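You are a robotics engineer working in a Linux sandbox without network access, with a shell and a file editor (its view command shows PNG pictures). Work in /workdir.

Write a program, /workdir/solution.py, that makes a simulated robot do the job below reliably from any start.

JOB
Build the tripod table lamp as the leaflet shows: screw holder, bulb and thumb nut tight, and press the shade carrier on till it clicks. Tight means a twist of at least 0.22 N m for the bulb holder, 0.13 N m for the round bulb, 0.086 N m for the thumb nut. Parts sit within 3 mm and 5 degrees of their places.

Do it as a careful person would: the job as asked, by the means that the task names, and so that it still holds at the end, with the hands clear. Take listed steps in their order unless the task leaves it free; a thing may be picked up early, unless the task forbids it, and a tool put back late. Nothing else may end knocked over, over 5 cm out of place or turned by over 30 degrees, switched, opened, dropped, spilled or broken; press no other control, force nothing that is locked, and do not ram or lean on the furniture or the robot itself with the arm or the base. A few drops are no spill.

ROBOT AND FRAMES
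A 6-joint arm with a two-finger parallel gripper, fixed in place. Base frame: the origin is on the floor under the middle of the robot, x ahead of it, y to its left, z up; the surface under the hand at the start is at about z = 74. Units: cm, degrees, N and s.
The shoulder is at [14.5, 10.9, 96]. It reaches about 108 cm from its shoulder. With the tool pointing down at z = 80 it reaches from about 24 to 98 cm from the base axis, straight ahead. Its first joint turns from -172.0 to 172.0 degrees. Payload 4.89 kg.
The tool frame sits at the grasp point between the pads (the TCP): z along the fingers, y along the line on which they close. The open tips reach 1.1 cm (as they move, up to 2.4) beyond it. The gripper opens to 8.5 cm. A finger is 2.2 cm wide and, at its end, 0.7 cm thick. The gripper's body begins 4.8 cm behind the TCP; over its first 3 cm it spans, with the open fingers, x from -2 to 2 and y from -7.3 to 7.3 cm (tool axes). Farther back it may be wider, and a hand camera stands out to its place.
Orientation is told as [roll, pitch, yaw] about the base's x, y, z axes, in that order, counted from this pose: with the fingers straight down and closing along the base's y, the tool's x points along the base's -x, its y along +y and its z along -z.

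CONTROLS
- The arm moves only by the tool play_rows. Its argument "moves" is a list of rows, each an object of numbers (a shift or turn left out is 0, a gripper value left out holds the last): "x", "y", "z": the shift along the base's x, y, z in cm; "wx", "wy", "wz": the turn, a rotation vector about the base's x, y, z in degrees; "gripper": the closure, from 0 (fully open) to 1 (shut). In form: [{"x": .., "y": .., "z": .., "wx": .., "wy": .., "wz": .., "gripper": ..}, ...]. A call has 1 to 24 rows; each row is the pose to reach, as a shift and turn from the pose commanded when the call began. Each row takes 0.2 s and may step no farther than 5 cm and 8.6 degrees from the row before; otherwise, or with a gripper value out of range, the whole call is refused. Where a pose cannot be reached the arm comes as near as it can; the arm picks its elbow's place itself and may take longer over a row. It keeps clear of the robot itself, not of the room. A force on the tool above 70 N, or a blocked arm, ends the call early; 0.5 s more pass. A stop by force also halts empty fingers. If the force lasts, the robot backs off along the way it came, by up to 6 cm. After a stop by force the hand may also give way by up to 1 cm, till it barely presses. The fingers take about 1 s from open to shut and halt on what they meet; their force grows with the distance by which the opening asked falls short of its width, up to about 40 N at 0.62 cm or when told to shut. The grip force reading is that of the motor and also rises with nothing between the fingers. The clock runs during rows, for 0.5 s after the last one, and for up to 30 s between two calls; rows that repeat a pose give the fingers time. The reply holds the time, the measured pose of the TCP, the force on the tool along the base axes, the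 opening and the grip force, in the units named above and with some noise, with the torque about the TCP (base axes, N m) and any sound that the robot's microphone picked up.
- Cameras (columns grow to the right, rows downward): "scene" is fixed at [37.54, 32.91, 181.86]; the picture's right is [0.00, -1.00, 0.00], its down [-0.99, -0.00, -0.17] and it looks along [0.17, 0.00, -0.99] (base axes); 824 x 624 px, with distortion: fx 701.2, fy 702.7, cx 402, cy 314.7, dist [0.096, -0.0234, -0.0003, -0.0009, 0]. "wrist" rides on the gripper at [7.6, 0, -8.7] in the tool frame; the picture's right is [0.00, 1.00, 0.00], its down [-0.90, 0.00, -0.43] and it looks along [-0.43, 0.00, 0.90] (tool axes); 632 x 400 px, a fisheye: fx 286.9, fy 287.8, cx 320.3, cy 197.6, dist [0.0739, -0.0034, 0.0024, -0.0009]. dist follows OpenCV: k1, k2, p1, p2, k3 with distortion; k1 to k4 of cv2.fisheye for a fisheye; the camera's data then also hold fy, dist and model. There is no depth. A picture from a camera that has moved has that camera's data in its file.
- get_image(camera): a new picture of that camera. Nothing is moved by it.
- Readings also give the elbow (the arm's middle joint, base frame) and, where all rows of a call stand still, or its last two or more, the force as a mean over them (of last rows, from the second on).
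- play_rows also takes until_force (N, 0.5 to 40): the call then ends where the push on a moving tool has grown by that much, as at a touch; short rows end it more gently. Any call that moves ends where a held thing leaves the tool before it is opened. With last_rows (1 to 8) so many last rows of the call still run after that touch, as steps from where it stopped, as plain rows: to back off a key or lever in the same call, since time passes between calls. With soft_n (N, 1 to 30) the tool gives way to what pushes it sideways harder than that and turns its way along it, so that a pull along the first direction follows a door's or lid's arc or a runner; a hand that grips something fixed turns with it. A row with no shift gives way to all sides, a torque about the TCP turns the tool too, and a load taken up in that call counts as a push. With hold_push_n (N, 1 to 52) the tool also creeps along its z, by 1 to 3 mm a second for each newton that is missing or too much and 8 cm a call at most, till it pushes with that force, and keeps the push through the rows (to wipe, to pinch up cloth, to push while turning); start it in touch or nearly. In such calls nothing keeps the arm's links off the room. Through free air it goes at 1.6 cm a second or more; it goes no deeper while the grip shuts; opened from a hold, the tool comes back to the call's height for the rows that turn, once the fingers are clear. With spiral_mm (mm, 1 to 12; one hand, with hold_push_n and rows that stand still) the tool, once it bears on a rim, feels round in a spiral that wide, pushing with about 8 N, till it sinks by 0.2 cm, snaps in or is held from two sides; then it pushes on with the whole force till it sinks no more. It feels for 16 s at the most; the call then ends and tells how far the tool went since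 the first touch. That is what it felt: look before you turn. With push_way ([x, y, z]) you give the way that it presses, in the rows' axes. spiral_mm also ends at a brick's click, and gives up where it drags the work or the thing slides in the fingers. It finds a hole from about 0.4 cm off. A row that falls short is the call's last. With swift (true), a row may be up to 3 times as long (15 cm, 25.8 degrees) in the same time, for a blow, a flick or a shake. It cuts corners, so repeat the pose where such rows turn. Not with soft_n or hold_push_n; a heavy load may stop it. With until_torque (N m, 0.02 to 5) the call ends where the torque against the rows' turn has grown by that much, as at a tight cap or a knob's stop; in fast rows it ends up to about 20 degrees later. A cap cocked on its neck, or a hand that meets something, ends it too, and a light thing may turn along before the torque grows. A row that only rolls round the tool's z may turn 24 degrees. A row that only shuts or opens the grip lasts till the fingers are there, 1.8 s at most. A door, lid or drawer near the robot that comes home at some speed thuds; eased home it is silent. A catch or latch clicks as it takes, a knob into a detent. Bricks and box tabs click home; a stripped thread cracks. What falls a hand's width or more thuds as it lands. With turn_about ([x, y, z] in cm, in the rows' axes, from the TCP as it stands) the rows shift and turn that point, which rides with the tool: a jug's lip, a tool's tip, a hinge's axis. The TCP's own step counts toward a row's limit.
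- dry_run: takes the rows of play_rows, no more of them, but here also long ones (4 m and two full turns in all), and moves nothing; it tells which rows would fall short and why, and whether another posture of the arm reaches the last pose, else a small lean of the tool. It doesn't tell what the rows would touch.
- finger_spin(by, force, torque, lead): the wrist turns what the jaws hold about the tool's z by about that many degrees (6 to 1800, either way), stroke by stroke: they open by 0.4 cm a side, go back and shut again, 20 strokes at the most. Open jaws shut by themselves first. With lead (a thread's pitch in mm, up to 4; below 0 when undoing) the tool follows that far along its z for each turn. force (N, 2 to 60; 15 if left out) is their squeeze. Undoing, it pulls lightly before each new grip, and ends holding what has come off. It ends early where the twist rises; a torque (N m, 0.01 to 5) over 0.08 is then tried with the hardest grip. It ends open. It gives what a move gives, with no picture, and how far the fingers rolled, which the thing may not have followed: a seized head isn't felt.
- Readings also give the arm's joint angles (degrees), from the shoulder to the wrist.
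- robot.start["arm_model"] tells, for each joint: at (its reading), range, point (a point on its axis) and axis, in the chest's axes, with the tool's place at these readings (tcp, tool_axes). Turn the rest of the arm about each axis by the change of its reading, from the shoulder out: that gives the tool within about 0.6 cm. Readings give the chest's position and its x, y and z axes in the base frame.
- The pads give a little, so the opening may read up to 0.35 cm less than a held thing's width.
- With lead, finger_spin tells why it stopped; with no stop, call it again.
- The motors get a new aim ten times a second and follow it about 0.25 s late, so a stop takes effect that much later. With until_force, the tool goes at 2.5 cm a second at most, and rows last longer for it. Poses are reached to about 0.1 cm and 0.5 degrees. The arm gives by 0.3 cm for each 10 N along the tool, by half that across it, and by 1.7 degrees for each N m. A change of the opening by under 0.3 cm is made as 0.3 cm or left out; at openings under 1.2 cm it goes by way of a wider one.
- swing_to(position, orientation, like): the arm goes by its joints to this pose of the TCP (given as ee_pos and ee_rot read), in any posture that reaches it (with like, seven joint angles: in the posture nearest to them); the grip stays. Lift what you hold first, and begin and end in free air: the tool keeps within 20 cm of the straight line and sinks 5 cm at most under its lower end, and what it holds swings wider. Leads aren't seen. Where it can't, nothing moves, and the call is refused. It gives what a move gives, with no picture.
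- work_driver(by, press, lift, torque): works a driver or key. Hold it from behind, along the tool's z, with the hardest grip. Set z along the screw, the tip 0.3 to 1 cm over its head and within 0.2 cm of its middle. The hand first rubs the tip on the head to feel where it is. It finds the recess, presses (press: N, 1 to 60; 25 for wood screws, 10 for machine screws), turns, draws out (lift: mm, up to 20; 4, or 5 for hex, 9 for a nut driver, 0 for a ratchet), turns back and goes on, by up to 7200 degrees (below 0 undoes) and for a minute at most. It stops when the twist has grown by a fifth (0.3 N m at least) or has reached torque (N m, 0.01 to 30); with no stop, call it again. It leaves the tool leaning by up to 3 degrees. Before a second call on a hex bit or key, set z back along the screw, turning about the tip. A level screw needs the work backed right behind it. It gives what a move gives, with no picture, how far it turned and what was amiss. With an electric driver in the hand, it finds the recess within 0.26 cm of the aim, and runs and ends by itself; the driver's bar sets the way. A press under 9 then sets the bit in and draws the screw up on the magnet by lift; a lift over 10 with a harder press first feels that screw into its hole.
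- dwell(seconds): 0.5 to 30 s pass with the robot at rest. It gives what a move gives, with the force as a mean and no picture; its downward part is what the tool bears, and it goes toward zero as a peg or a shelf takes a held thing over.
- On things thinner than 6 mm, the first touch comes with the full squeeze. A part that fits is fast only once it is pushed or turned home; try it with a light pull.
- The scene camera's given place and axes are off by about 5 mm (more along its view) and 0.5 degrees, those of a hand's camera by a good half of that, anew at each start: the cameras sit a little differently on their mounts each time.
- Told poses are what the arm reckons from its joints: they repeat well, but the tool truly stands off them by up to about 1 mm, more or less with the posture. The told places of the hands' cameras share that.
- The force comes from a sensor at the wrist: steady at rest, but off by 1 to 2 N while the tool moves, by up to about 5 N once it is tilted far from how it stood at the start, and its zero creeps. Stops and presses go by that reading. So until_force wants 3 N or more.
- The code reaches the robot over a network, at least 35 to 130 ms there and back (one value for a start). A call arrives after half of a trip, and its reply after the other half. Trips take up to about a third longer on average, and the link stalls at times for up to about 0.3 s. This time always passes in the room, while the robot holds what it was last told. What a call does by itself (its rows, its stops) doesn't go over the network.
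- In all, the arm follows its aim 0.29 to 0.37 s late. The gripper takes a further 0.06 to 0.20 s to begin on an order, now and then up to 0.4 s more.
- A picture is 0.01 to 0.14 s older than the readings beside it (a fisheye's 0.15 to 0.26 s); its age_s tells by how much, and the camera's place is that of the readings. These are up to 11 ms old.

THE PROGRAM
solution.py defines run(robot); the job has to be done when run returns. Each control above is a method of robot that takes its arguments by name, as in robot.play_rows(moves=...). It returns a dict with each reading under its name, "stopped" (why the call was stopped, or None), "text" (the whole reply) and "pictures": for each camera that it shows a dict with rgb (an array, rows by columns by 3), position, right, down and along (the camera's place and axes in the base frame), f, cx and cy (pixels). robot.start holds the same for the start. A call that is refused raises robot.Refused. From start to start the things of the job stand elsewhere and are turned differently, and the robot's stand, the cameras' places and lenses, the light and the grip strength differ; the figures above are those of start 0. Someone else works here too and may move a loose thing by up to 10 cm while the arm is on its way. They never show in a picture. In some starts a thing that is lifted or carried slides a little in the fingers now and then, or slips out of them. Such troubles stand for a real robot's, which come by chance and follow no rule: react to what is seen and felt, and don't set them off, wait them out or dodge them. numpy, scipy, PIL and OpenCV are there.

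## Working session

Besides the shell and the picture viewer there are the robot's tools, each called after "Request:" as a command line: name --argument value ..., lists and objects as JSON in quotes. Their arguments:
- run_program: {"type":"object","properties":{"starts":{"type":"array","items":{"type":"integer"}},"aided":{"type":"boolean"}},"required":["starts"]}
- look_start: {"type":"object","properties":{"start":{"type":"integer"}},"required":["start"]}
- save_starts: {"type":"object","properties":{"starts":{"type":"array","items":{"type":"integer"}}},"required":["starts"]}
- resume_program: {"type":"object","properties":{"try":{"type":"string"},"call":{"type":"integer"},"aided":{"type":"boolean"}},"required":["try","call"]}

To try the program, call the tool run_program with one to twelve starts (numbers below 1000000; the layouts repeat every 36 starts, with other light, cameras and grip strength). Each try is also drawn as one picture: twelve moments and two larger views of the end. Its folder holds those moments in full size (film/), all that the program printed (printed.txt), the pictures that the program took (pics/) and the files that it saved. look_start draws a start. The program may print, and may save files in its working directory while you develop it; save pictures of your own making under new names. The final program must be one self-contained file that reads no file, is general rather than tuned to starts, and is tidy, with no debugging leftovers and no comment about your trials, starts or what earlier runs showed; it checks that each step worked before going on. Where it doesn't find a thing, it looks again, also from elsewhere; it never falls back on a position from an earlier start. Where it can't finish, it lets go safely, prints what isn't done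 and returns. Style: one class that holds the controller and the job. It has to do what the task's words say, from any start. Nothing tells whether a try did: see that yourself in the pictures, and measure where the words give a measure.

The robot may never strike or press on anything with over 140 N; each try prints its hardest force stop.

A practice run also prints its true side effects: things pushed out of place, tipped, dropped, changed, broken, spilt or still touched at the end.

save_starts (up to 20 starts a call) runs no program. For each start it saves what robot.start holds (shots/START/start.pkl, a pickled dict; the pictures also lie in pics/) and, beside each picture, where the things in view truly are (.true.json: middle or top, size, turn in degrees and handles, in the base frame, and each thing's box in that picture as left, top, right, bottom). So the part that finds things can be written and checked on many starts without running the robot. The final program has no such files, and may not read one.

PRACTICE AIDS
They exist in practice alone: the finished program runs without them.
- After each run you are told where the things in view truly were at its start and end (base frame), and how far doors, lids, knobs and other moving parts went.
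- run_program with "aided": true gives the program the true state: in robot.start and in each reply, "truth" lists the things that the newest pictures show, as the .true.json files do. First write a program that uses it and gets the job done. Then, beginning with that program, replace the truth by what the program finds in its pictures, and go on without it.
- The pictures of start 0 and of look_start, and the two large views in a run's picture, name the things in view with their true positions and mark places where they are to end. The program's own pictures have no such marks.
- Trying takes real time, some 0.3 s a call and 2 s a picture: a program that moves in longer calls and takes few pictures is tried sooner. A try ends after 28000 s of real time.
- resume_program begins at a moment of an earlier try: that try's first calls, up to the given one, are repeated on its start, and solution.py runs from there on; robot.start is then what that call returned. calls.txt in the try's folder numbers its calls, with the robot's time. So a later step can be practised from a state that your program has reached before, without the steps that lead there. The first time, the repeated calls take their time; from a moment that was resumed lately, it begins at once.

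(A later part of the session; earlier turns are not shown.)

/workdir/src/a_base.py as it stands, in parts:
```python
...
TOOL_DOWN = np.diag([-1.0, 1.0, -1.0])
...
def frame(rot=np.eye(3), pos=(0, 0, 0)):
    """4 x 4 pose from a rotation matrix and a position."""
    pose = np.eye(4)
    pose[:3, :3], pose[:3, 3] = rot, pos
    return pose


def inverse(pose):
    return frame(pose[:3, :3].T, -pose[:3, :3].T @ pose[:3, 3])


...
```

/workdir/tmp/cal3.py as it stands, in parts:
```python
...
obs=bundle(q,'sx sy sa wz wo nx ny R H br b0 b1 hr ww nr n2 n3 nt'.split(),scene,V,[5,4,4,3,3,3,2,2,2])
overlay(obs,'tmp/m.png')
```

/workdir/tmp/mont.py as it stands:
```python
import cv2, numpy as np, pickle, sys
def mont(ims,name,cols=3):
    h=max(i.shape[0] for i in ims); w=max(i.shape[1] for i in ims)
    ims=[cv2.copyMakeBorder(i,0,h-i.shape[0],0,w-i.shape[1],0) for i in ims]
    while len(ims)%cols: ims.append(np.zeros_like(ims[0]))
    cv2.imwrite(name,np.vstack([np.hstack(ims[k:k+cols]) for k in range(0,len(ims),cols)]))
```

Request:
run_program --starts '[10,15,22,24,25,28,34]' --aided true

```text
start 10: the program ran to its end; ended at 59 s after 37 calls; force stops 0; side effects: none; picture: runs/024_start10/film.png
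truly, at the start (base frame, cm): lamp foot middle [17.7, 70.2, 82.1], turned -156.0 degrees; lamp leg middle [53.6, 62.8, 74.7], turned -11.0 degrees; lamp leg middle [56.0, 49.9, 74.7], turned -50.0 degrees; lamp leg middle [67.1, 48.1, 74.7], turned -44.0 degrees; lamp hub middle [45.1, 51.6, 75.0], turned -43.0 degrees; drum shade middle [28.9, 91.7, 79.3], turned 39.0 degrees; bulb holder middle [29.3, 60.2, 75.8], turned 146.0 degrees; round bulb middle [43.6, 34.6, 75.5], turned -154.0 degrees; shade carrier middle [38.3, 39.6, 75.8], turned -27.0 degrees; thumb nut middle [35.8, 79.2, 75.2], turned -76.0 degrees
truly, at the end (base frame, cm): lamp foot middle [17.7, 70.2, 82.1], turned -156.0 degrees; lamp leg middle [53.6, 62.8, 74.7], turned -11.0 degrees; lamp leg middle [56.0, 49.9, 74.7], turned -50.0 degrees; lamp leg middle [67.1, 48.1, 74.7], turned -44.0 degrees; lamp hub middle [45.1, 51.6, 75.0], turned -43.0 degrees; drum shade middle [28.9, 91.7, 79.3], turned 39.0 degrees; bulb holder middle [29.3, 60.2, 75.8], turned 146.0 degrees; round bulb middle [43.6, 34.6, 75.5], turned -154.0 degrees; shade carrier middle [38.3, 39.6, 75.8], turned -27.0 degrees; thumb nut middle [35.8, 79.2, 75.2], turned -76.0 degrees

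start 15: the program ran to its end; ended at 48 s after 32 calls; force stops 0; side effects: none; picture: runs/024_start15/film.png
truly, at the start (base frame, cm): lamp foot middle [48.3, 20.9, 82.1], turned -110.0 degrees; lamp leg middle [68.3, 13.0, 74.7], turned -96.0 degrees; lamp leg middle [70.4, 4.7, 74.7], turned -93.0 degrees; lamp leg middle [70.8, -2.7, 74.7], turned -91.0 degrees; lamp hub middle [71.5, 27.4, 75.0], turned -128.0 degrees; drum shade middle [70.2, 54.5, 79.3], turned -106.0 degrees; bulb holder middle [73.0, -12.6, 75.8], turned -73.0 degrees; round bulb middle [43.4, -5.6, 75.5], turned -139.0 degrees; shade carrier middle [55.7, 38.0, 80.0], turned -114.0 degrees; thumb nut middle [51.5, 52.3, 75.2], turned -54.0 degrees; block letter middle [53.0, -12.5, 77.4], turned -90.0 degrees; block letter middle [62.0, -12.5, 77.4], turned -90.0 degrees; bulb stand middle [56.0, -4.5, 75.0], turned -90.0 degrees; block letter middle [53.0, -20.5, 77.4], turned -90.0 degrees; block letter middle [62.0, -20.5, 77.4], turned -90.0 degrees; block letter middle [71.0, -20.5, 77.4], turned -90.0 degrees
truly, at the end (base frame, cm): lamp foot middle [48.3, 20.9, 82.1], turned -110.0 degrees; lamp leg middle [68.3, 13.0, 74.7], turned -96.0 degrees; lamp leg middle [70.4, 4.7, 74.7], turned -93.0 degrees; lamp leg middle [70.8, -2.7, 74.7], turned -91.0 degrees; lamp hub middle [71.5, 27.4, 75.0], turned -128.0 degrees; drum shade middle [70.2, 54.5, 79.3], turned -106.0 degrees; bulb holder middle [73.0, -12.6, 75.8], turned -73.0 degrees; round bulb middle [43.4, -5.6, 75.5], turned -139.0 degrees; shade carrier middle [55.7, 38.0, 80.0], turned -114.0 degrees; thumb nut middle [51.5, 52.3, 75.2], turned -54.0 degrees; bulb stand middle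 [56.0, -4.5, 75.0], turned -90.0 degrees; block letter middle [53.0, -12.5, 77.4], turned -90.0 degrees; block letter middle [62.0, -12.5, 77.4], turned -90.0 degrees; block letter middle [53.0, -20.5, 77.4], turned -90.0 degrees
skip 150 35

start 22: the program ran to its end; ended at 64 s after 37 calls; force stops 0; side effects: none; picture: runs/024_start22/film.png
truly, at the start (base frame, cm): lamp foot middle [26.3, 70.5, 82.1], turned 139.0 degrees; lamp leg middle [48.5, 72.8, 74.7], turned -45.0 degrees; lamp leg middle [53.1, 67.3, 74.7], turned -43.0 degrees; lamp leg middle [62.8, 59.7, 74.7], turned -20.0 degrees; lamp hub middle [20.4, 54.3, 75.0], turned -158.0 degrees; drum shade middle [5.8, 84.7, 79.3], turned -31.0 degrees; bulb holder middle [67.7, 71.4, 75.8], turned 46.0 degrees; round bulb middle [35.3, 56.6, 75.5], turned 149.0 degrees; shade carrier middle [41.5, 77.2, 75.8], turned -47.0 degrees; thumb nut middle [28.3, 89.2, 75.2], turned -85.0 degrees; block letter middle [53.4, 42.8, 77.4], turned -45.0 degrees; bulb stand middle [49.9, 50.6, 75.0], turned -45.0 degrees; block letter middle [59.0, 37.1, 77.4], turned -45.0 degrees
truly, at the end (base frame, cm): lamp foot middle [26.3, 70.5, 82.1], turned 139.0 degrees; lamp leg middle [48.5, 72.8, 74.7], turned -45.0 degrees; lamp leg middle [53.1, 67.3, 74.7], turned -43.0 degrees; lamp leg middle [62.8, 59.7, 74.7], turned -20.0 degrees; lamp hub middle [20.4, 54.3, 75.0], turned -158.0 degrees; drum shade middle [5.8, 84.7, 79.3], turned -31.0 degrees; bulb holder middle [67.7, 71.4, 75.8], turned 46.0 degrees; round bulb middle [35.3, 56.6, 75.5], turned 149.0 degrees; shade carrier middle [41.5, 77.2, 75.8], turned -47.0 degrees; thumb nut middle [28.3, 89.2, 75.2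], turned -85.0 degrees; bulb stand middle [49.9, 50.6, 75.0], turned -45.0 degrees; block letter middle [53.4, 42.8, 77.4], turned -45.0 degrees; lamp leaflet middle [53.4, 96.8, 87.3], turned -46.0 degrees; block letter middle [59.8, 49.1, 77.4], turned -45.0 degrees

start 24: the program ran to its end; ended at 62 s after 37 calls; force stops 0; side effects: none; picture: runs/024_start24/film.png
truly, at the start (base frame, cm): lamp foot middle [49.1, 76.5, 82.1], turned -20.0 degrees; lamp leg middle [60.4, 65.8, 74.7], turned -32.0 degrees; lamp leg middle [68.6, 61.6, 74.7], turned -42.0 degrees; lamp leg middle [72.2, 54.3, 74.7], turned -42.0 degrees; lamp hub middle [37.8, 65.5, 75.0], turned 11.0 degrees; drum shade middle [30.0, 92.4, 79.3], turned -24.0 degrees; bulb holder middle [44.2, 48.7, 75.8], turned 78.0 degrees; round bulb middle [85.6, 65.6, 75.5], turned -31.0 degrees; shade carrier middle [22.1, 60.7, 75.8], turned 159.0 degrees; thumb nut middle [34.5, 55.2, 75.2], turned -31.0 degrees; block letter middle [67.5, 35.7, 77.4], turned -45.0 degrees; bulb stand middle [64.0, 43.5, 75.0], turned -45.0 degrees; block letter middle [73.9, 42.1, 77.4], turned -45.0 degrees; block letter middle [73.2, 30.1, 77.4], turned -45.0 degrees; block letter middle [79.5, 36.4, 77.4], turned -45.0 degrees; block letter middle [78.8, 24.4, 77.4], turned -45.0 degrees
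truly, at the end (base frame, cm): lamp foot middle [40.7, 77.6, 82.1], turned -20.0 degrees; lamp leg middle [60.4, 65.8, 74.7], turned -32.0 degrees; lamp leg middle [68.6, 61.6, 74.7], turned -42.0 degrees; lamp leg middle [72.2, 54.3, 74.7], turned -42.0 degrees; lamp hub middle [37.8, 65.5, 75.0], turned 11.0 degrees; drum shade middle [30.0, 92.4, 79.3], turned -24.0 degrees; bulb holder middle [44.2, 48.7, 75.8], turned 78.0 degrees; round bulb middle [85.6, 65.6, 75.5], turned -31.0 degrees; shade carrier middle [22.1, 60.7, 75.8], turned 159.0 degrees; thumb nut middle [34.5, 55.2, 75.2], turned -31.0 degrees; lamp leaflet middle [68.2, 88.9, 87.3], turned -45.0 degrees; bulb stand middle [64.0, 43.5, 75.0], turned -45.0 degrees; block letter middle [73.9, 42.1, 77.4], turned -45.0 degrees

start 25: the program ran to its end; ended at 56 s after 37 calls; force stops 0; side effects: none; picture: runs/024_start25/film.png
truly, at the start (base frame, cm): lamp foot middle [16.8, 63.4, 82.1], turned -5.0 degrees; lamp leg middle [45.7, 64.8, 74.7], turned -48.0 degrees; lamp leg middle [54.9, 63.0, 74.7], turned -44.0 degrees; lamp leg middle [63.4, 53.6, 74.7], turned -61.0 degrees; lamp hub middle [44.9, 76.2, 75.0], turned -177.0 degrees; drum shade middle [21.9, 99.6, 79.3], turned -48.0 degrees; bulb holder middle [36.0, 33.5, 75.8], turned 5.0 degrees; round bulb middle [38.0, 55.1, 75.5], turned 128.0 degrees; shade carrier middle [36.9, 71.8, 75.8], turned -136.0 degrees; thumb nut middle [34.2, 87.4, 75.2], turned -50.0 degrees
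truly, at the end (base frame, cm): lamp foot middle [16.8, 63.4, 82.1], turned -5.0 degrees; lamp leg middle [45.7, 64.8, 74.7], turned -48.0 degrees; lamp leg middle [54.9, 63.0, 74.7], turned -44.0 degrees; lamp leg middle [63.4, 53.6, 74.7], turned -61.0 degrees; lamp hub middle [44.9, 76.2, 75.0], turned -177.0 degrees; drum shade middle [21.9, 99.6, 79.3], turned -48.0 degrees; round bulb middle [38.0, 55.1, 75.5], turned 128.0 degrees; shade carrier middle [36.9, 71.8, 75.8], turned -136.0 degrees; thumb nut middle [34.2, 87.4, 75.2], turned -50.0 degrees; bulb stand middle [49.9, 43.5, 75.0], turned -45.0 degrees

start 28: the program ran to its end; ended at 55 s after 37 calls; force stops 0; side effects: none; picture: runs/024_start28/film.png
truly, at the start (base frame, cm): lamp foot middle [37.8, 56.9, 82.1], turned -45.0 degrees; lamp leg middle [50.9, 50.8, 74.7], turned -28.0 degrees; lamp leg middle [62.4, 48.4, 74.7], turned -42.0 degrees; lamp leg middle [70.1, 43.9, 74.7], turned -42.0 degrees; lamp hub middle [45.6, 68.4, 75.0], turned -166.0 degrees; drum shade middle [30.7, 90.3, 79.3], turned -48.0 degrees; bulb holder middle [21.5, 51.2, 75.8], turned -114.0 degrees; round bulb middle [28.9, 45.8, 75.5], turned 158.0 degrees; shade carrier middle [26.0, 62.5, 76.7], turned 61.0 degrees; thumb nut middle [5.5, 57.2, 75.2], turned 22.0 degrees
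truly, at the end (base frame, cm): lamp foot middle [37.8, 56.9, 82.1], turned -45.0 degrees; lamp leg middle [50.9, 50.8, 74.7], turned -28.0 degrees; lamp leg middle [62.4, 48.4, 74.7], turned -42.0 degrees; lamp leg middle [70.1, 43.9, 74.7], turned -42.0 degrees; lamp hub middle [45.6, 68.4, 75.0], turned -166.0 degrees; drum shade middle [30.7, 90.3, 79.3], turned -48.0 degrees; bulb holder middle [21.5, 51.2, 75.8], turned -114.0 degrees; round bulb middle [28.9, 45.8, 75.5], turned 158.0 degrees; shade carrier middle [26.0, 62.5, 76.7], turned 61.0 degrees; thumb nut middle [5.5, 57.2, 75.2], turned 22.0 degrees; lamp leaflet middle [63.2, 73.8, 87.3], turned -45.0 degrees; bulb stand middle [56.9, 29.3, 75.0], turned -45.0 degrees; block letter middle [60.5, 21.6, 77.4], turned -45.0 degrees; block letter middle [66.8, 27.9, 77.4], turned -45.0 degrees

start 34: the program ran to its end; ended at 57 s after 37 calls; force stops 0; side effects: none; picture: runs/024_start34/film.png
truly, at the start (base frame, cm): lamp foot middle [31.4, 67.8, 82.1], turned -153.0 degrees; lamp leg middle [44.7, 59.5, 74.7], turned -54.0 degrees; lamp leg middle [51.8, 55.0, 74.7], turned -46.0 degrees; lamp leg middle [60.0, 51.9, 74.7], turned -50.0 degrees; lamp hub middle [35.8, 35.4, 75.0], turned -39.0 degrees; drum shade middle [16.6, 83.8, 79.3], turned 136.0 degrees; bulb holder middle [31.6, 46.4, 75.8], turned 108.0 degrees; round bulb middle [45.0, 33.9, 77.8], turned -57.0 degrees; shade carrier middle [10.5, 62.0, 75.8], turned 37.0 degrees; thumb nut middle [24.1, 55.2, 75.2], turned -179.0 degrees; block letter middle [53.4, 28.6, 77.4], turned -45.0 degrees; bulb stand middle [45.0, 33.9, 75.0], turned -57.0 degrees; block letter middle [59.0, 23.0,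 77.4], turned -45.0 degrees; block letter middle [64.7, 17.3, 77.4], turned -45.0 degrees; block letter middle [59.8, 35.0, 77.4], turned -45.0 degrees; block letter middle [65.4, 29.3, 77.4], turned -45.0 degrees
truly, at the end (base frame, cm): lamp foot middle [31.4, 67.8, 82.1], turned -153.0 degrees; lamp leg middle [44.7, 59.5, 74.7], turned -54.0 degrees; lamp leg middle [51.8, 55.0, 74.7], turned -46.0 degrees; lamp leg middle [60.0, 51.9, 74.7], turned -50.0 degrees; drum shade middle [16.6, 83.8, 79.3], turned 136.0 degrees; bulb holder middle [31.6, 46.4, 75.8], turned 108.0 degrees; round bulb middle [45.0, 33.9, 77.8], turned -57.0 degrees; shade carrier middle [10.5, 62.0, 75.8], turned 37.0 degrees; thumb nut middle [24.1, 55.2, 75.2], turned -179.0 degrees; lamp leaflet middle [51.5, 82.4, 87.3], turned -43.0 degrees; block letter middle [59.8, 35.0, 77.4], turned -45.0 degrees
```

```bash
cd /workdir && python3 - <<'E'
import sys,glob; sys.path.insert(0,'tmp')
from mont import *
ims=[]
for d in sorted(glob.glob('runs/02[34]*/shots.pkl')):
    S=pickle.load(open(d,'rb')); im=S[1]['rgb'][:,:,::-1].copy(); cv2.putText(im,d[9:16],(5,25),0,.8,(0,0,255),2); ims.append(im)
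mont(ims[:1]+ims[3:]+ims[1:2],'tmp/m.png',3)
E
```

```text
(no output)
```

View /workdir/tmp/m.png

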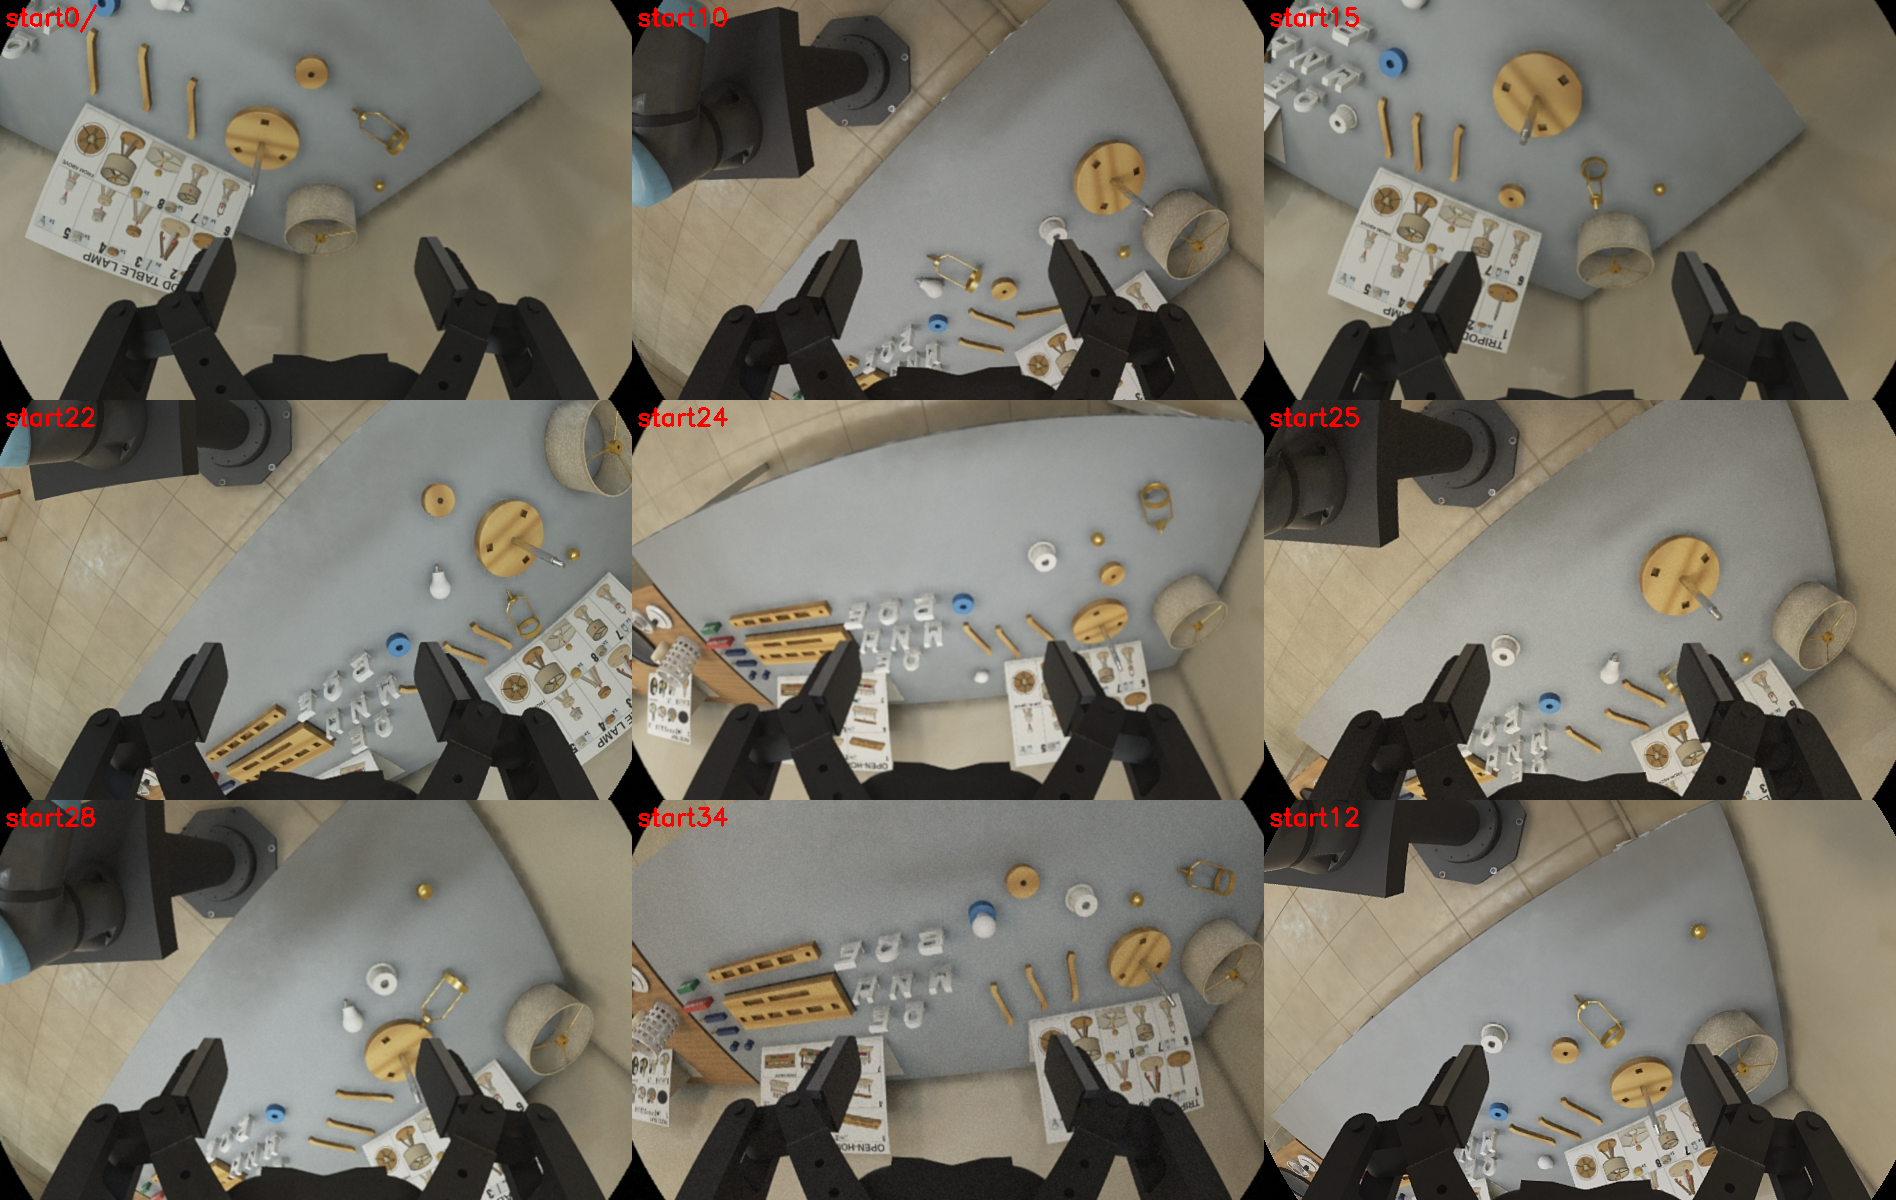

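```bash
cd /workdir && python3 - <<'E'
import sys,glob; sys.path.insert(0,'tmp'); sys.path.insert(0,'src')
from mont import *
from a_base import *
np.set_printoptions(precision=2,suppress=True,linewidth=200)
for i in range(0,36,3):
    s=pickle.load(open(f'shots/{i}/start.pkl','rb')); p=s['pictures']['wrist']
    T=frame(Rotation.from_euler('xyz',s['ee_rot'],degrees=True).as_matrix()@TOOL_DOWN,s['ee_pos'])
    C=inverse(T)@frame(np.array([p['right'],p['down'],p['along']]).T,p['position'])
    print(i,C[:3,3],C[:3,2],C[:3,0],p['rgb'].shape,p['f'],p['cx'],p['cy'],p['model'],np.array(p['dist']))
S=pickle.load(open('runs/024_start10/shots.pkl','rb'))
for p in S[:4]: print(p['name'],p['tool'][:3,3],p['tool'][:3,2],p['tool'][:3,0],p['position'],p['along'])
E
```

```text
0 [ 7.61  0.09 -8.63] [-0.43  0.    0.9 ] [ 0.  1. -0.] (400, 632, 3) 286.9 320.3 197.6 fisheye [ 0.07 -0.    0.   -0.  ]
3 [ 7.7  -0.03 -8.62] [-0.43  0.    0.9 ] [ 0.  1. -0.] (400, 632, 3) 286.9 320.3 197.6 fisheye [ 0.07 -0.    0.   -0.  ]
6 [ 7.57  0.04 -8.65] [-0.43  0.    0.9 ] [ 0.  1. -0.] (400, 632, 3) 286.9 320.3 197.6 fisheye [ 0.07 -0.    0.   -0.  ]
9 [ 7.69 -0.03 -8.61] [-0.43  0.    0.9 ] [-0.  1. -0.] (400, 632, 3) 286.9 320.3 197.6 fisheye [ 0.07 -0.    0.   -0.  ]
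12 [ 7.57 -0.12 -8.6 ] [-0.43  0.    0.9 ] [-0.  1. -0.] (400, 632, 3) 286.9 320.3 197.6 fisheye [ 0.07 -0.    0.   -0.  ]
15 [ 7.58  0.06 -8.63] [-0.43 -0.    0.9 ] [0. 1. 0.] (400, 632, 3) 286.9 320.3 197.6 fisheye [ 0.07 -0.    0.   -0.  ]
18 [ 7.68  0.09 -8.61] [-0.43  0.    0.9 ] [0. 1. 0.] (400, 632, 3) 286.9 320.3 197.6 fisheye [ 0.07 -0.    0.   -0.  ]
21 [ 7.64  0.1  -8.55] [-0.43 -0.    0.9 ] [-0.  1.  0.] (400, 632, 3) 286.9 320.3 197.6 fisheye [ 0.07 -0.    0.   -0.  ]
24 [ 7.74  0.03 -8.63] [-0.43 -0.    0.9 ] [-0.  1.  0.] (400, 632, 3) 286.9 320.3 197.6 fisheye [ 0.07 -0.    0.   -0.  ]
27 [ 7.57  0.09 -8.65] [-0.43  0.    0.9 ] [-0.  1. -0.] (400, 632, 3) 286.9 320.3 197.6 fisheye [ 0.07 -0.    0.   -0.  ]
30 [ 7.67  0.08 -8.61] [-0.43  0.    0.9 ] [0. 1. 0.] (400, 632, 3) 286.9 320.3 197.6 fisheye [ 0.07 -0.    0.   -0.  ]
33 [ 7.67  0.   -8.63] [-0.43  0.    0.9 ] [0. 1. 0.] (400, 632, 3) 286.9 320.3 197.6 fisheye [ 0.07 -0.    0.   -0.  ]
a70 [  6.82  39.45 114.16] [ 0.  0. -1.] [-1.   -0.01  0.  ] [ -0.86  39.34 122.8 ] [ 0.43  0.01 -0.9 ]
a35 [  6.82  39.45 114.16] [ 0.  0. -1.] [-1.   -0.01  0.  ] [ -0.86  39.34 122.8 ] [ 0.43  0.01 -0.9 ]
a0 [  6.82  39.45 114.16] [ 0.  0. -1.] [-1.   -0.01  0.  ] [ -0.86  39.34 122.8 ] [ 0.43  0.01 -0.9 ]
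b [  8.15  56.98 110.06] [ 0.    0.21 -0.98] [-0.03 -0.98 -0.21] [  7.79  47.65 116.9 ] [ 0.02  0.61 -0.79]
```

```bash
cd /workdir && ls -la . src tmp runs | head -120
```

```text
.:
total 56
drwxr-xr-x  8 agent agent  4096 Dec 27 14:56 .
drwxr-xr-x 22 root  root   4096 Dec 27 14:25 ..
-rw-r--r--  1 agent agent   156 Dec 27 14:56 build.py
drwxr-xr-x  2 agent agent  4096 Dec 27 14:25 pics
drwxr-xr-x 32 agent agent  4096 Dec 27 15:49 runs
drwxr-xr-x 38 agent agent  4096 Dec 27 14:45 shots
-rw-r--r--  1 agent agent 12373 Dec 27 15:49 solution.py
drwxr-xr-x  2 agent agent  4096 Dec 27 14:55 src
drwxr-xr-x  3 agent agent  4096 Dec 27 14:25 start0
drwxr-xr-x  2 agent agent  4096 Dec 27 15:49 tmp

runs:
total 128
drwxr-xr-x 32 agent agent 4096 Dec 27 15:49 .
drwxr-xr-x  8 agent agent 4096 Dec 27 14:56 ..
drwxr-xr-x  3 agent agent 4096 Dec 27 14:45 003_start2
drwxr-xr-x  4 agent agent 4096 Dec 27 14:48 004_start0
drwxr-xr-x  4 agent agent 4096 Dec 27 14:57 005_start0
drwxr-xr-x  4 agent agent 4096 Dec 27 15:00 006_start0
drwxr-xr-x  4 agent agent 4096 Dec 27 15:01 007_start0
drwxr-xr-x  4 agent agent 4096 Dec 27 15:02 008_start0
drwxr-xr-x  4 agent agent 4096 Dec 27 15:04 009_start0
drwxr-xr-x  4 agent agent 4096 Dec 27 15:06 010_start0
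drwxr-xr-x  4 agent agent 4096 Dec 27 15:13 011_start0
drwxr-xr-x  4 agent agent 4096 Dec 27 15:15 012_start0
drwxr-xr-x  4 agent agent 4096 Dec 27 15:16 013_start0
drwxr-xr-x  4 agent agent 4096 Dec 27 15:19 014_start0
drwxr-xr-x  4 agent agent 4096 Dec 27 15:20 015_start0
drwxr-xr-x  4 agent agent 4096 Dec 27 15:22 016_start0
drwxr-xr-x  4 agent agent 4096 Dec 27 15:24 017_start0
drwxr-xr-x  4 agent agent 4096 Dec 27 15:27 018_start0
drwxr-xr-x  3 agent agent 4096 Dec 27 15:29 019_start0
drwxr-xr-x  4 agent agent 4096 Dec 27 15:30 020_start0
drwxr-xr-x  4 agent agent 4096 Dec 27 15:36 021_start0
drwxr-xr-x  4 agent agent 4096 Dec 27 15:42 022_start0
drwxr-xr-x  4 agent agent 4096 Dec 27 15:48 023_start0
drwxr-xr-x  4 agent agent 4096 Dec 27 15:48 023_start12
drwxr-xr-x  4 agent agent 4096 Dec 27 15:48 023_start4
drwxr-xr-x  4 agent agent 4096 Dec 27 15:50 024_start10
drwxr-xr-x  4 agent agent 4096 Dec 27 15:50 024_start15
drwxr-xr-x  4 agent agent 4096 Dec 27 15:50 024_start22
drwxr-xr-x  4 agent agent 4096 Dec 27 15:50 024_start24
drwxr-xr-x  4 agent agent 4096 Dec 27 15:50 024_start25
drwxr-xr-x  4 agent agent 4096 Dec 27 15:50 024_start28
drwxr-xr-x  4 agent agent 4096 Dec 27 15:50 024_start34

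src:
total 20
drwxr-xr-x 2 agent agent 4096 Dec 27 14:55 .
drwxr-xr-x 8 agent agent 4096 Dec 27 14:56 ..
-rw-r--r-- 1 agent agent 2138 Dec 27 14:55 a_base.py
-rw-r--r-- 1 agent agent 5734 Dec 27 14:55 d_arm.py

tmp:
total 7788
drwxr-xr-x 2 agent agent    4096 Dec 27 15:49 .
drwxr-xr-x 8 agent agent    4096 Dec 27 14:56 ..
-rw-r--r-- 1 agent agent     375 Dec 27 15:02 a.py
-rw-r--r-- 1 agent agent     464 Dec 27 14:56 arm.pkl
-rw-r--r-- 1 agent agent    2934 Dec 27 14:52 cal1.py
-rw-r--r-- 1 agent agent    2862 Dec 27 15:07 cal2.py
-rw-r--r-- 1 agent agent    1382 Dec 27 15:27 cal3.py
-rw-r--r-- 1 agent agent    1556 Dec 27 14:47 lay.py
-rw-r--r-- 1 agent agent 1077828 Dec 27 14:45 leaf.png
-rw-r--r-- 1 agent agent 3131840 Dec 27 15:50 m.png
-rw-r--r-- 1 agent agent 3673419 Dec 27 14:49 m2.png
-rw-r--r-- 1 agent agent     359 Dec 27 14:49 mont.py
-rw-r--r-- 1 agent agent    1775 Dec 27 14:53 p1.pkl
-rw-r--r-- 1 agent agent     514 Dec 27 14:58 show.py
-rw-r--r-- 1 agent agent    1726 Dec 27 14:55 t_arm.py
-rw-r--r-- 1 agent agent    6740 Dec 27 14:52 vis0.py
-rw-r--r-- 1 agent agent    1071 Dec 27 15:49 x1.py
-rw-r--r-- 1 agent agent    2093 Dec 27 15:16 x1_bulb.py
-rw-r--r-- 1 agent agent    1849 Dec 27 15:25 x1_carrier.py
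-rw-r--r-- 1 agent agent    1226 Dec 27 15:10 x1_hub.py
-rw-r--r-- 1 agent agent    1392 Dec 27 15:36 x1_nut.py
-rw-r--r-- 1 agent agent    1263 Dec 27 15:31 x1_shade.py
-rw-r--r-- 1 agent agent    3430 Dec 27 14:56 x_ctl.py
```

```bash
cd /workdir && cat src/a_base.py src/d_arm.py
```

```text
import functools
import itertools

import cv2
import numpy as np
from scipy import ndimage
from scipy.spatial.distance import cdist
from scipy.spatial.transform import Rotation

X, Y, Z = np.eye(3)
TOOL_DOWN = np.diag([-1.0, 1.0, -1.0])


# ---------------------------------------------------------------- geometry

def unit(v):
    v = np.asarray(v, float)
    return v / np.maximum(np.linalg.norm(v, axis=-1, keepdims=True), 1e-12)


def turn(axis, degrees):
    """Rotation matrix about an axis."""
    return cv2.Rodrigues(unit(axis) * np.radians(degrees))[0]


def frame(rot=np.eye(3), pos=(0, 0, 0)):
    """4 x 4 pose from a rotation matrix and a position."""
    pose = np.eye(4)
    pose[:3, :3], pose[:3, 3] = rot, pos
    return pose


def inverse(pose):
    return frame(pose[:3, :3].T, -pose[:3, :3].T @ pose[:3, 3])


def apply(pose, points):
    return np.asarray(points, float) @ pose[:3, :3].T + pose[:3, 3]


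def shifted(pose, by):
    return frame(pose[:3, :3], pose[:3, 3] + by)


def twist(six):
    """Pose from a shift in cm and a rotation vector in degrees."""
    return frame(cv2.Rodrigues(np.radians(np.asarray(six[3:], float)))[0], six[:3])


def difference(start, end):
    """Shift and rotation vector, along the base axes, that lead from one pose to another."""
    rot = Rotation.from_matrix(end[:3, :3] @ start[:3, :3].T)
    return np.r_[end[:3, 3] - start[:3, 3], rot.as_rotvec(degrees=True)]


def moved(pose, six):
    return frame(twist(six)[:3, :3] @ pose[:3, :3], pose[:3, 3] + six[:3])


def heading(degrees):
    return np.array([np.cos(np.radians(degrees)), np.sin(np.radians(degrees)), 0.0])


def bearing(v):
    return np.degrees(np.arctan2(v[1], v[0]))


def angle(a, b):
    return np.degrees(np.arccos(np.clip(unit(a) @ unit(b), -1, 1)))


def wrap(degrees, period=360.0):
    return (degrees + period / 2) % period - period / 2


def spaced(a, b, step):
    """Evenly spaced points on a segment, its ends left out."""
    a, b = np.asarray(a, float), np.asarray(b, float)
    n = max(1, int(round(np.linalg.norm(b - a) / step)))
    return a + np.outer((np.arange(n) + 0.5) / n, b - a)


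# ---------------------------------------------------------------- arm and clearance

def arm_layout(start):
    """Link lengths and joint ranges, read from the arm's own description."""
    model = start["arm_model"]
    point = np.array(model["point"]) + start["chest position"]
    tcp = np.array(model["tcp"]) + start["chest position"]
    side = heading(model["at"][0] + 90)
    flat = point - np.outer((point - point[0]) @ side, side)
    return dict(
        base=point[0],
        upper=np.linalg.norm(flat[3] - flat[1]),
        fore=np.linalg.norm(flat[4] - flat[3]),
        link=np.linalg.norm(flat[6] - flat[5] + np.array(model["axis"][6]) * ((flat[5] - flat[6]) @ model["axis"][6])),
        hand=(tcp - point[5]) @ model["axis"][6],
        offset=(point[5] - point[0]) @ side,
        limits=np.delete(np.array(model["range"]), 2, axis=0))


def arm_chain(arm, q):
    """Tool pose at these joint angles, and the corner points of the arm."""
    out, side = heading(q[0]), heading(q[0] + 90)
    a, b, c, d = np.radians([q[1], q[1] + q[2], q[1] + q[2] - q[3], q[4]])
    elbow = arm["base"] + arm["upper"] * (np.sin(a) * out + np.cos(a) * Z)
    first = elbow + arm["fore"] * (np.sin(b) * out + np.cos(b) * Z)
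    link = np.cos(c) * out - np.sin(c) * Z
    second = first + arm["offset"] * side
    third = second + arm["link"] * link
    z = np.cos(d) * side - np.sin(d) * (np.sin(c) * out + np.cos(c) * Z)
    x = turn(z, q[5]) @ -link
    tool = frame(np.column_stack([x, np.cross(z, x), z]), third + arm["hand"] * z)
    return tool, (elbow, first, second, third)


def arm_joints(arm, tool):
    """Joint angles for a tool pose, elbow up and well within all limits, or None."""
    z = tool[:3, 2]
    third = tool[:3, 3] - arm["hand"] * z - arm["base"]
    radius = np.hypot(*third[:2])
    if radius < 1.7 * arm["offset"]:
        return None
    q1 = bearing(third) - np.degrees(np.arcsin(arm["offset"] / radius))
    out, side = heading(q1), heading(q1 + 90)
    pitch = np.arctan2(-z @ out, -z[2])
    link = np.cos(pitch) * out - np.sin(pitch) * Z
    first = third - arm["link"] * link
    reach, rise, a, b = first @ out, first[2], arm["upper"], arm["fore"]
    bend = (reach ** 2 + rise ** 2 - a * a - b * b) / (2 * a * b)
    if not np.cos(np.radians(160)) < bend < np.cos(np.radians(14)):
        return None
    q3 = np.arccos(bend)
    q2 = np.arctan2(reach, rise) - np.arctan2(b * np.sin(q3), a + b * bend)
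    q6 = np.arctan2(np.cross(-link, tool[:3, 0]) @ z, -link @ tool[:3, 0])
    q = np.r_[q1, np.degrees([q2, q3, q2 + q3 - pitch, np.arccos(np.clip(z @ side, -1, 1)), q6])]
    inside = np.all(q > arm["limits"][:, 0] + 4) and np.all(q < arm["limits"][:, 1] - 4)
    return q if inside and 15 < q[4] < 165 else None


def finger_reach(gap):
    """How far the finger tips stand beyond the TCP at this opening."""
    return 1.1 + 5.75 * (np.sqrt(1 - ((gap / 2 - 0.57) / 5.75) ** 2) - 0.765)


def beads(a, b, radius, step=None):
    """A row of spheres (x, y, z, radius) that covers a capsule."""
    n = int(np.ceil(np.linalg.norm(np.subtract(b, a)) / (step or radius))) + 1
    return np.c_[np.linspace(a, b, n), np.full(n, radius)]


@functools.lru_cache(maxsize=None)
def hand_spheres(gap):
    """Spheres that fill the hand, in the tool frame."""
    tip, half = finger_reach(gap), gap / 2
    swing = np.radians(40) - np.arcsin((half - 0.57) / 5.75)
    crank = (3.06 + 3.15 * np.cos(swing) + 0.38 * np.sin(swing), -8.35 + 3.15 * np.sin(swing) - 0.38 * np.cos(swing))
    knuckle, hinge = (half + 2.55, tip - 5.1), (half + 0.75, tip - 4.45)
    links = [((half + 0.38, tip - 0.33), (half + 0.38, tip - 3.75), 0.38, (-0.77, 0, 0.77)),
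             ((half + 0.75, tip - 3.5), knuckle, 0.55, (-0.55, 0.55)),
             (knuckle, crank, 0.6, (-0.8, 0.8)),
             (crank, (3.06, -8.35), 0.7, (0,)),
             (hinge, (1.32, -7.75), 0.6, (-1.35, 0, 1.35))]
    rows = [beads((x, s * a[0], a[1]), (x, s * b[0], b[1]), radius, 0.7)
            for a, b, radius, offsets in links for x in offsets for s in (-1, 1)]
    rows += [beads((0, -1.8, -7.0), (0, 1.8, -7.0), 2.1), beads((0, 0, -10.5), (0, 0, -20), 4.1, 2),
             beads((3, 0, -12), (6.5, 0, -10.7), 1.0), beads((8.2, 0, -10), (8.2, 0, -10), 2.3)]
    rows += [beads((x, y, -8.6), (x, y, -11.2), 1.2) for x in (-4.2, -5.5) for y in (-0.7, 0.7)]
    return np.vstack(rows)


def robot_spheres(arm, q, gap, load=None):
    """Spheres that fill the forearm, the wrist, the hand and its load, in the base frame."""
    tool, (elbow, first, second, third) = arm_chain(arm, q)
    hand = hand_spheres(round(gap, 1))
    hand = hand if load is None else np.vstack([hand, load])
    return np.vstack([np.c_[apply(tool, hand[:, :3]), hand[:, 3]],
                      beads(elbow, first, 5.0), beads(first - 0.15 * (second - first), second, 5.0, 3),
                      beads(second - 0.2 * (third - second), third, 4.7, 3),
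                      beads(third - 2 * tool[:3, 2], third + 4 * tool[:3, 2], 4.7, 3)])


def distance(solid, points):
    """Signed distance of points from a solid: upright drums, a set of spheres or a convex block."""
    kind, data = solid
    if kind == "block":
        return (points @ data[:, :3].T - data[:, 3]).max(1)
    if kind == "spheres":
        return (cdist(points, data[:, :3]) - data[:, 3]).min(1)
    out = cdist(points[:, :2], data[:, :2]) - data[:, 2]
    up = np.maximum(points[:, 2:] - data[:, 4], data[:, 3] - points[:, 2:])
    return (np.hypot(np.maximum(out, 0), np.maximum(up, 0)) + np.minimum(np.maximum(out, up), 0)).min(1)


def clearance(spheres, solids):
    return min([(distance(solid, spheres[:, :3]) - spheres[:, 3]).min() for solid in solids], default=np.inf)
```

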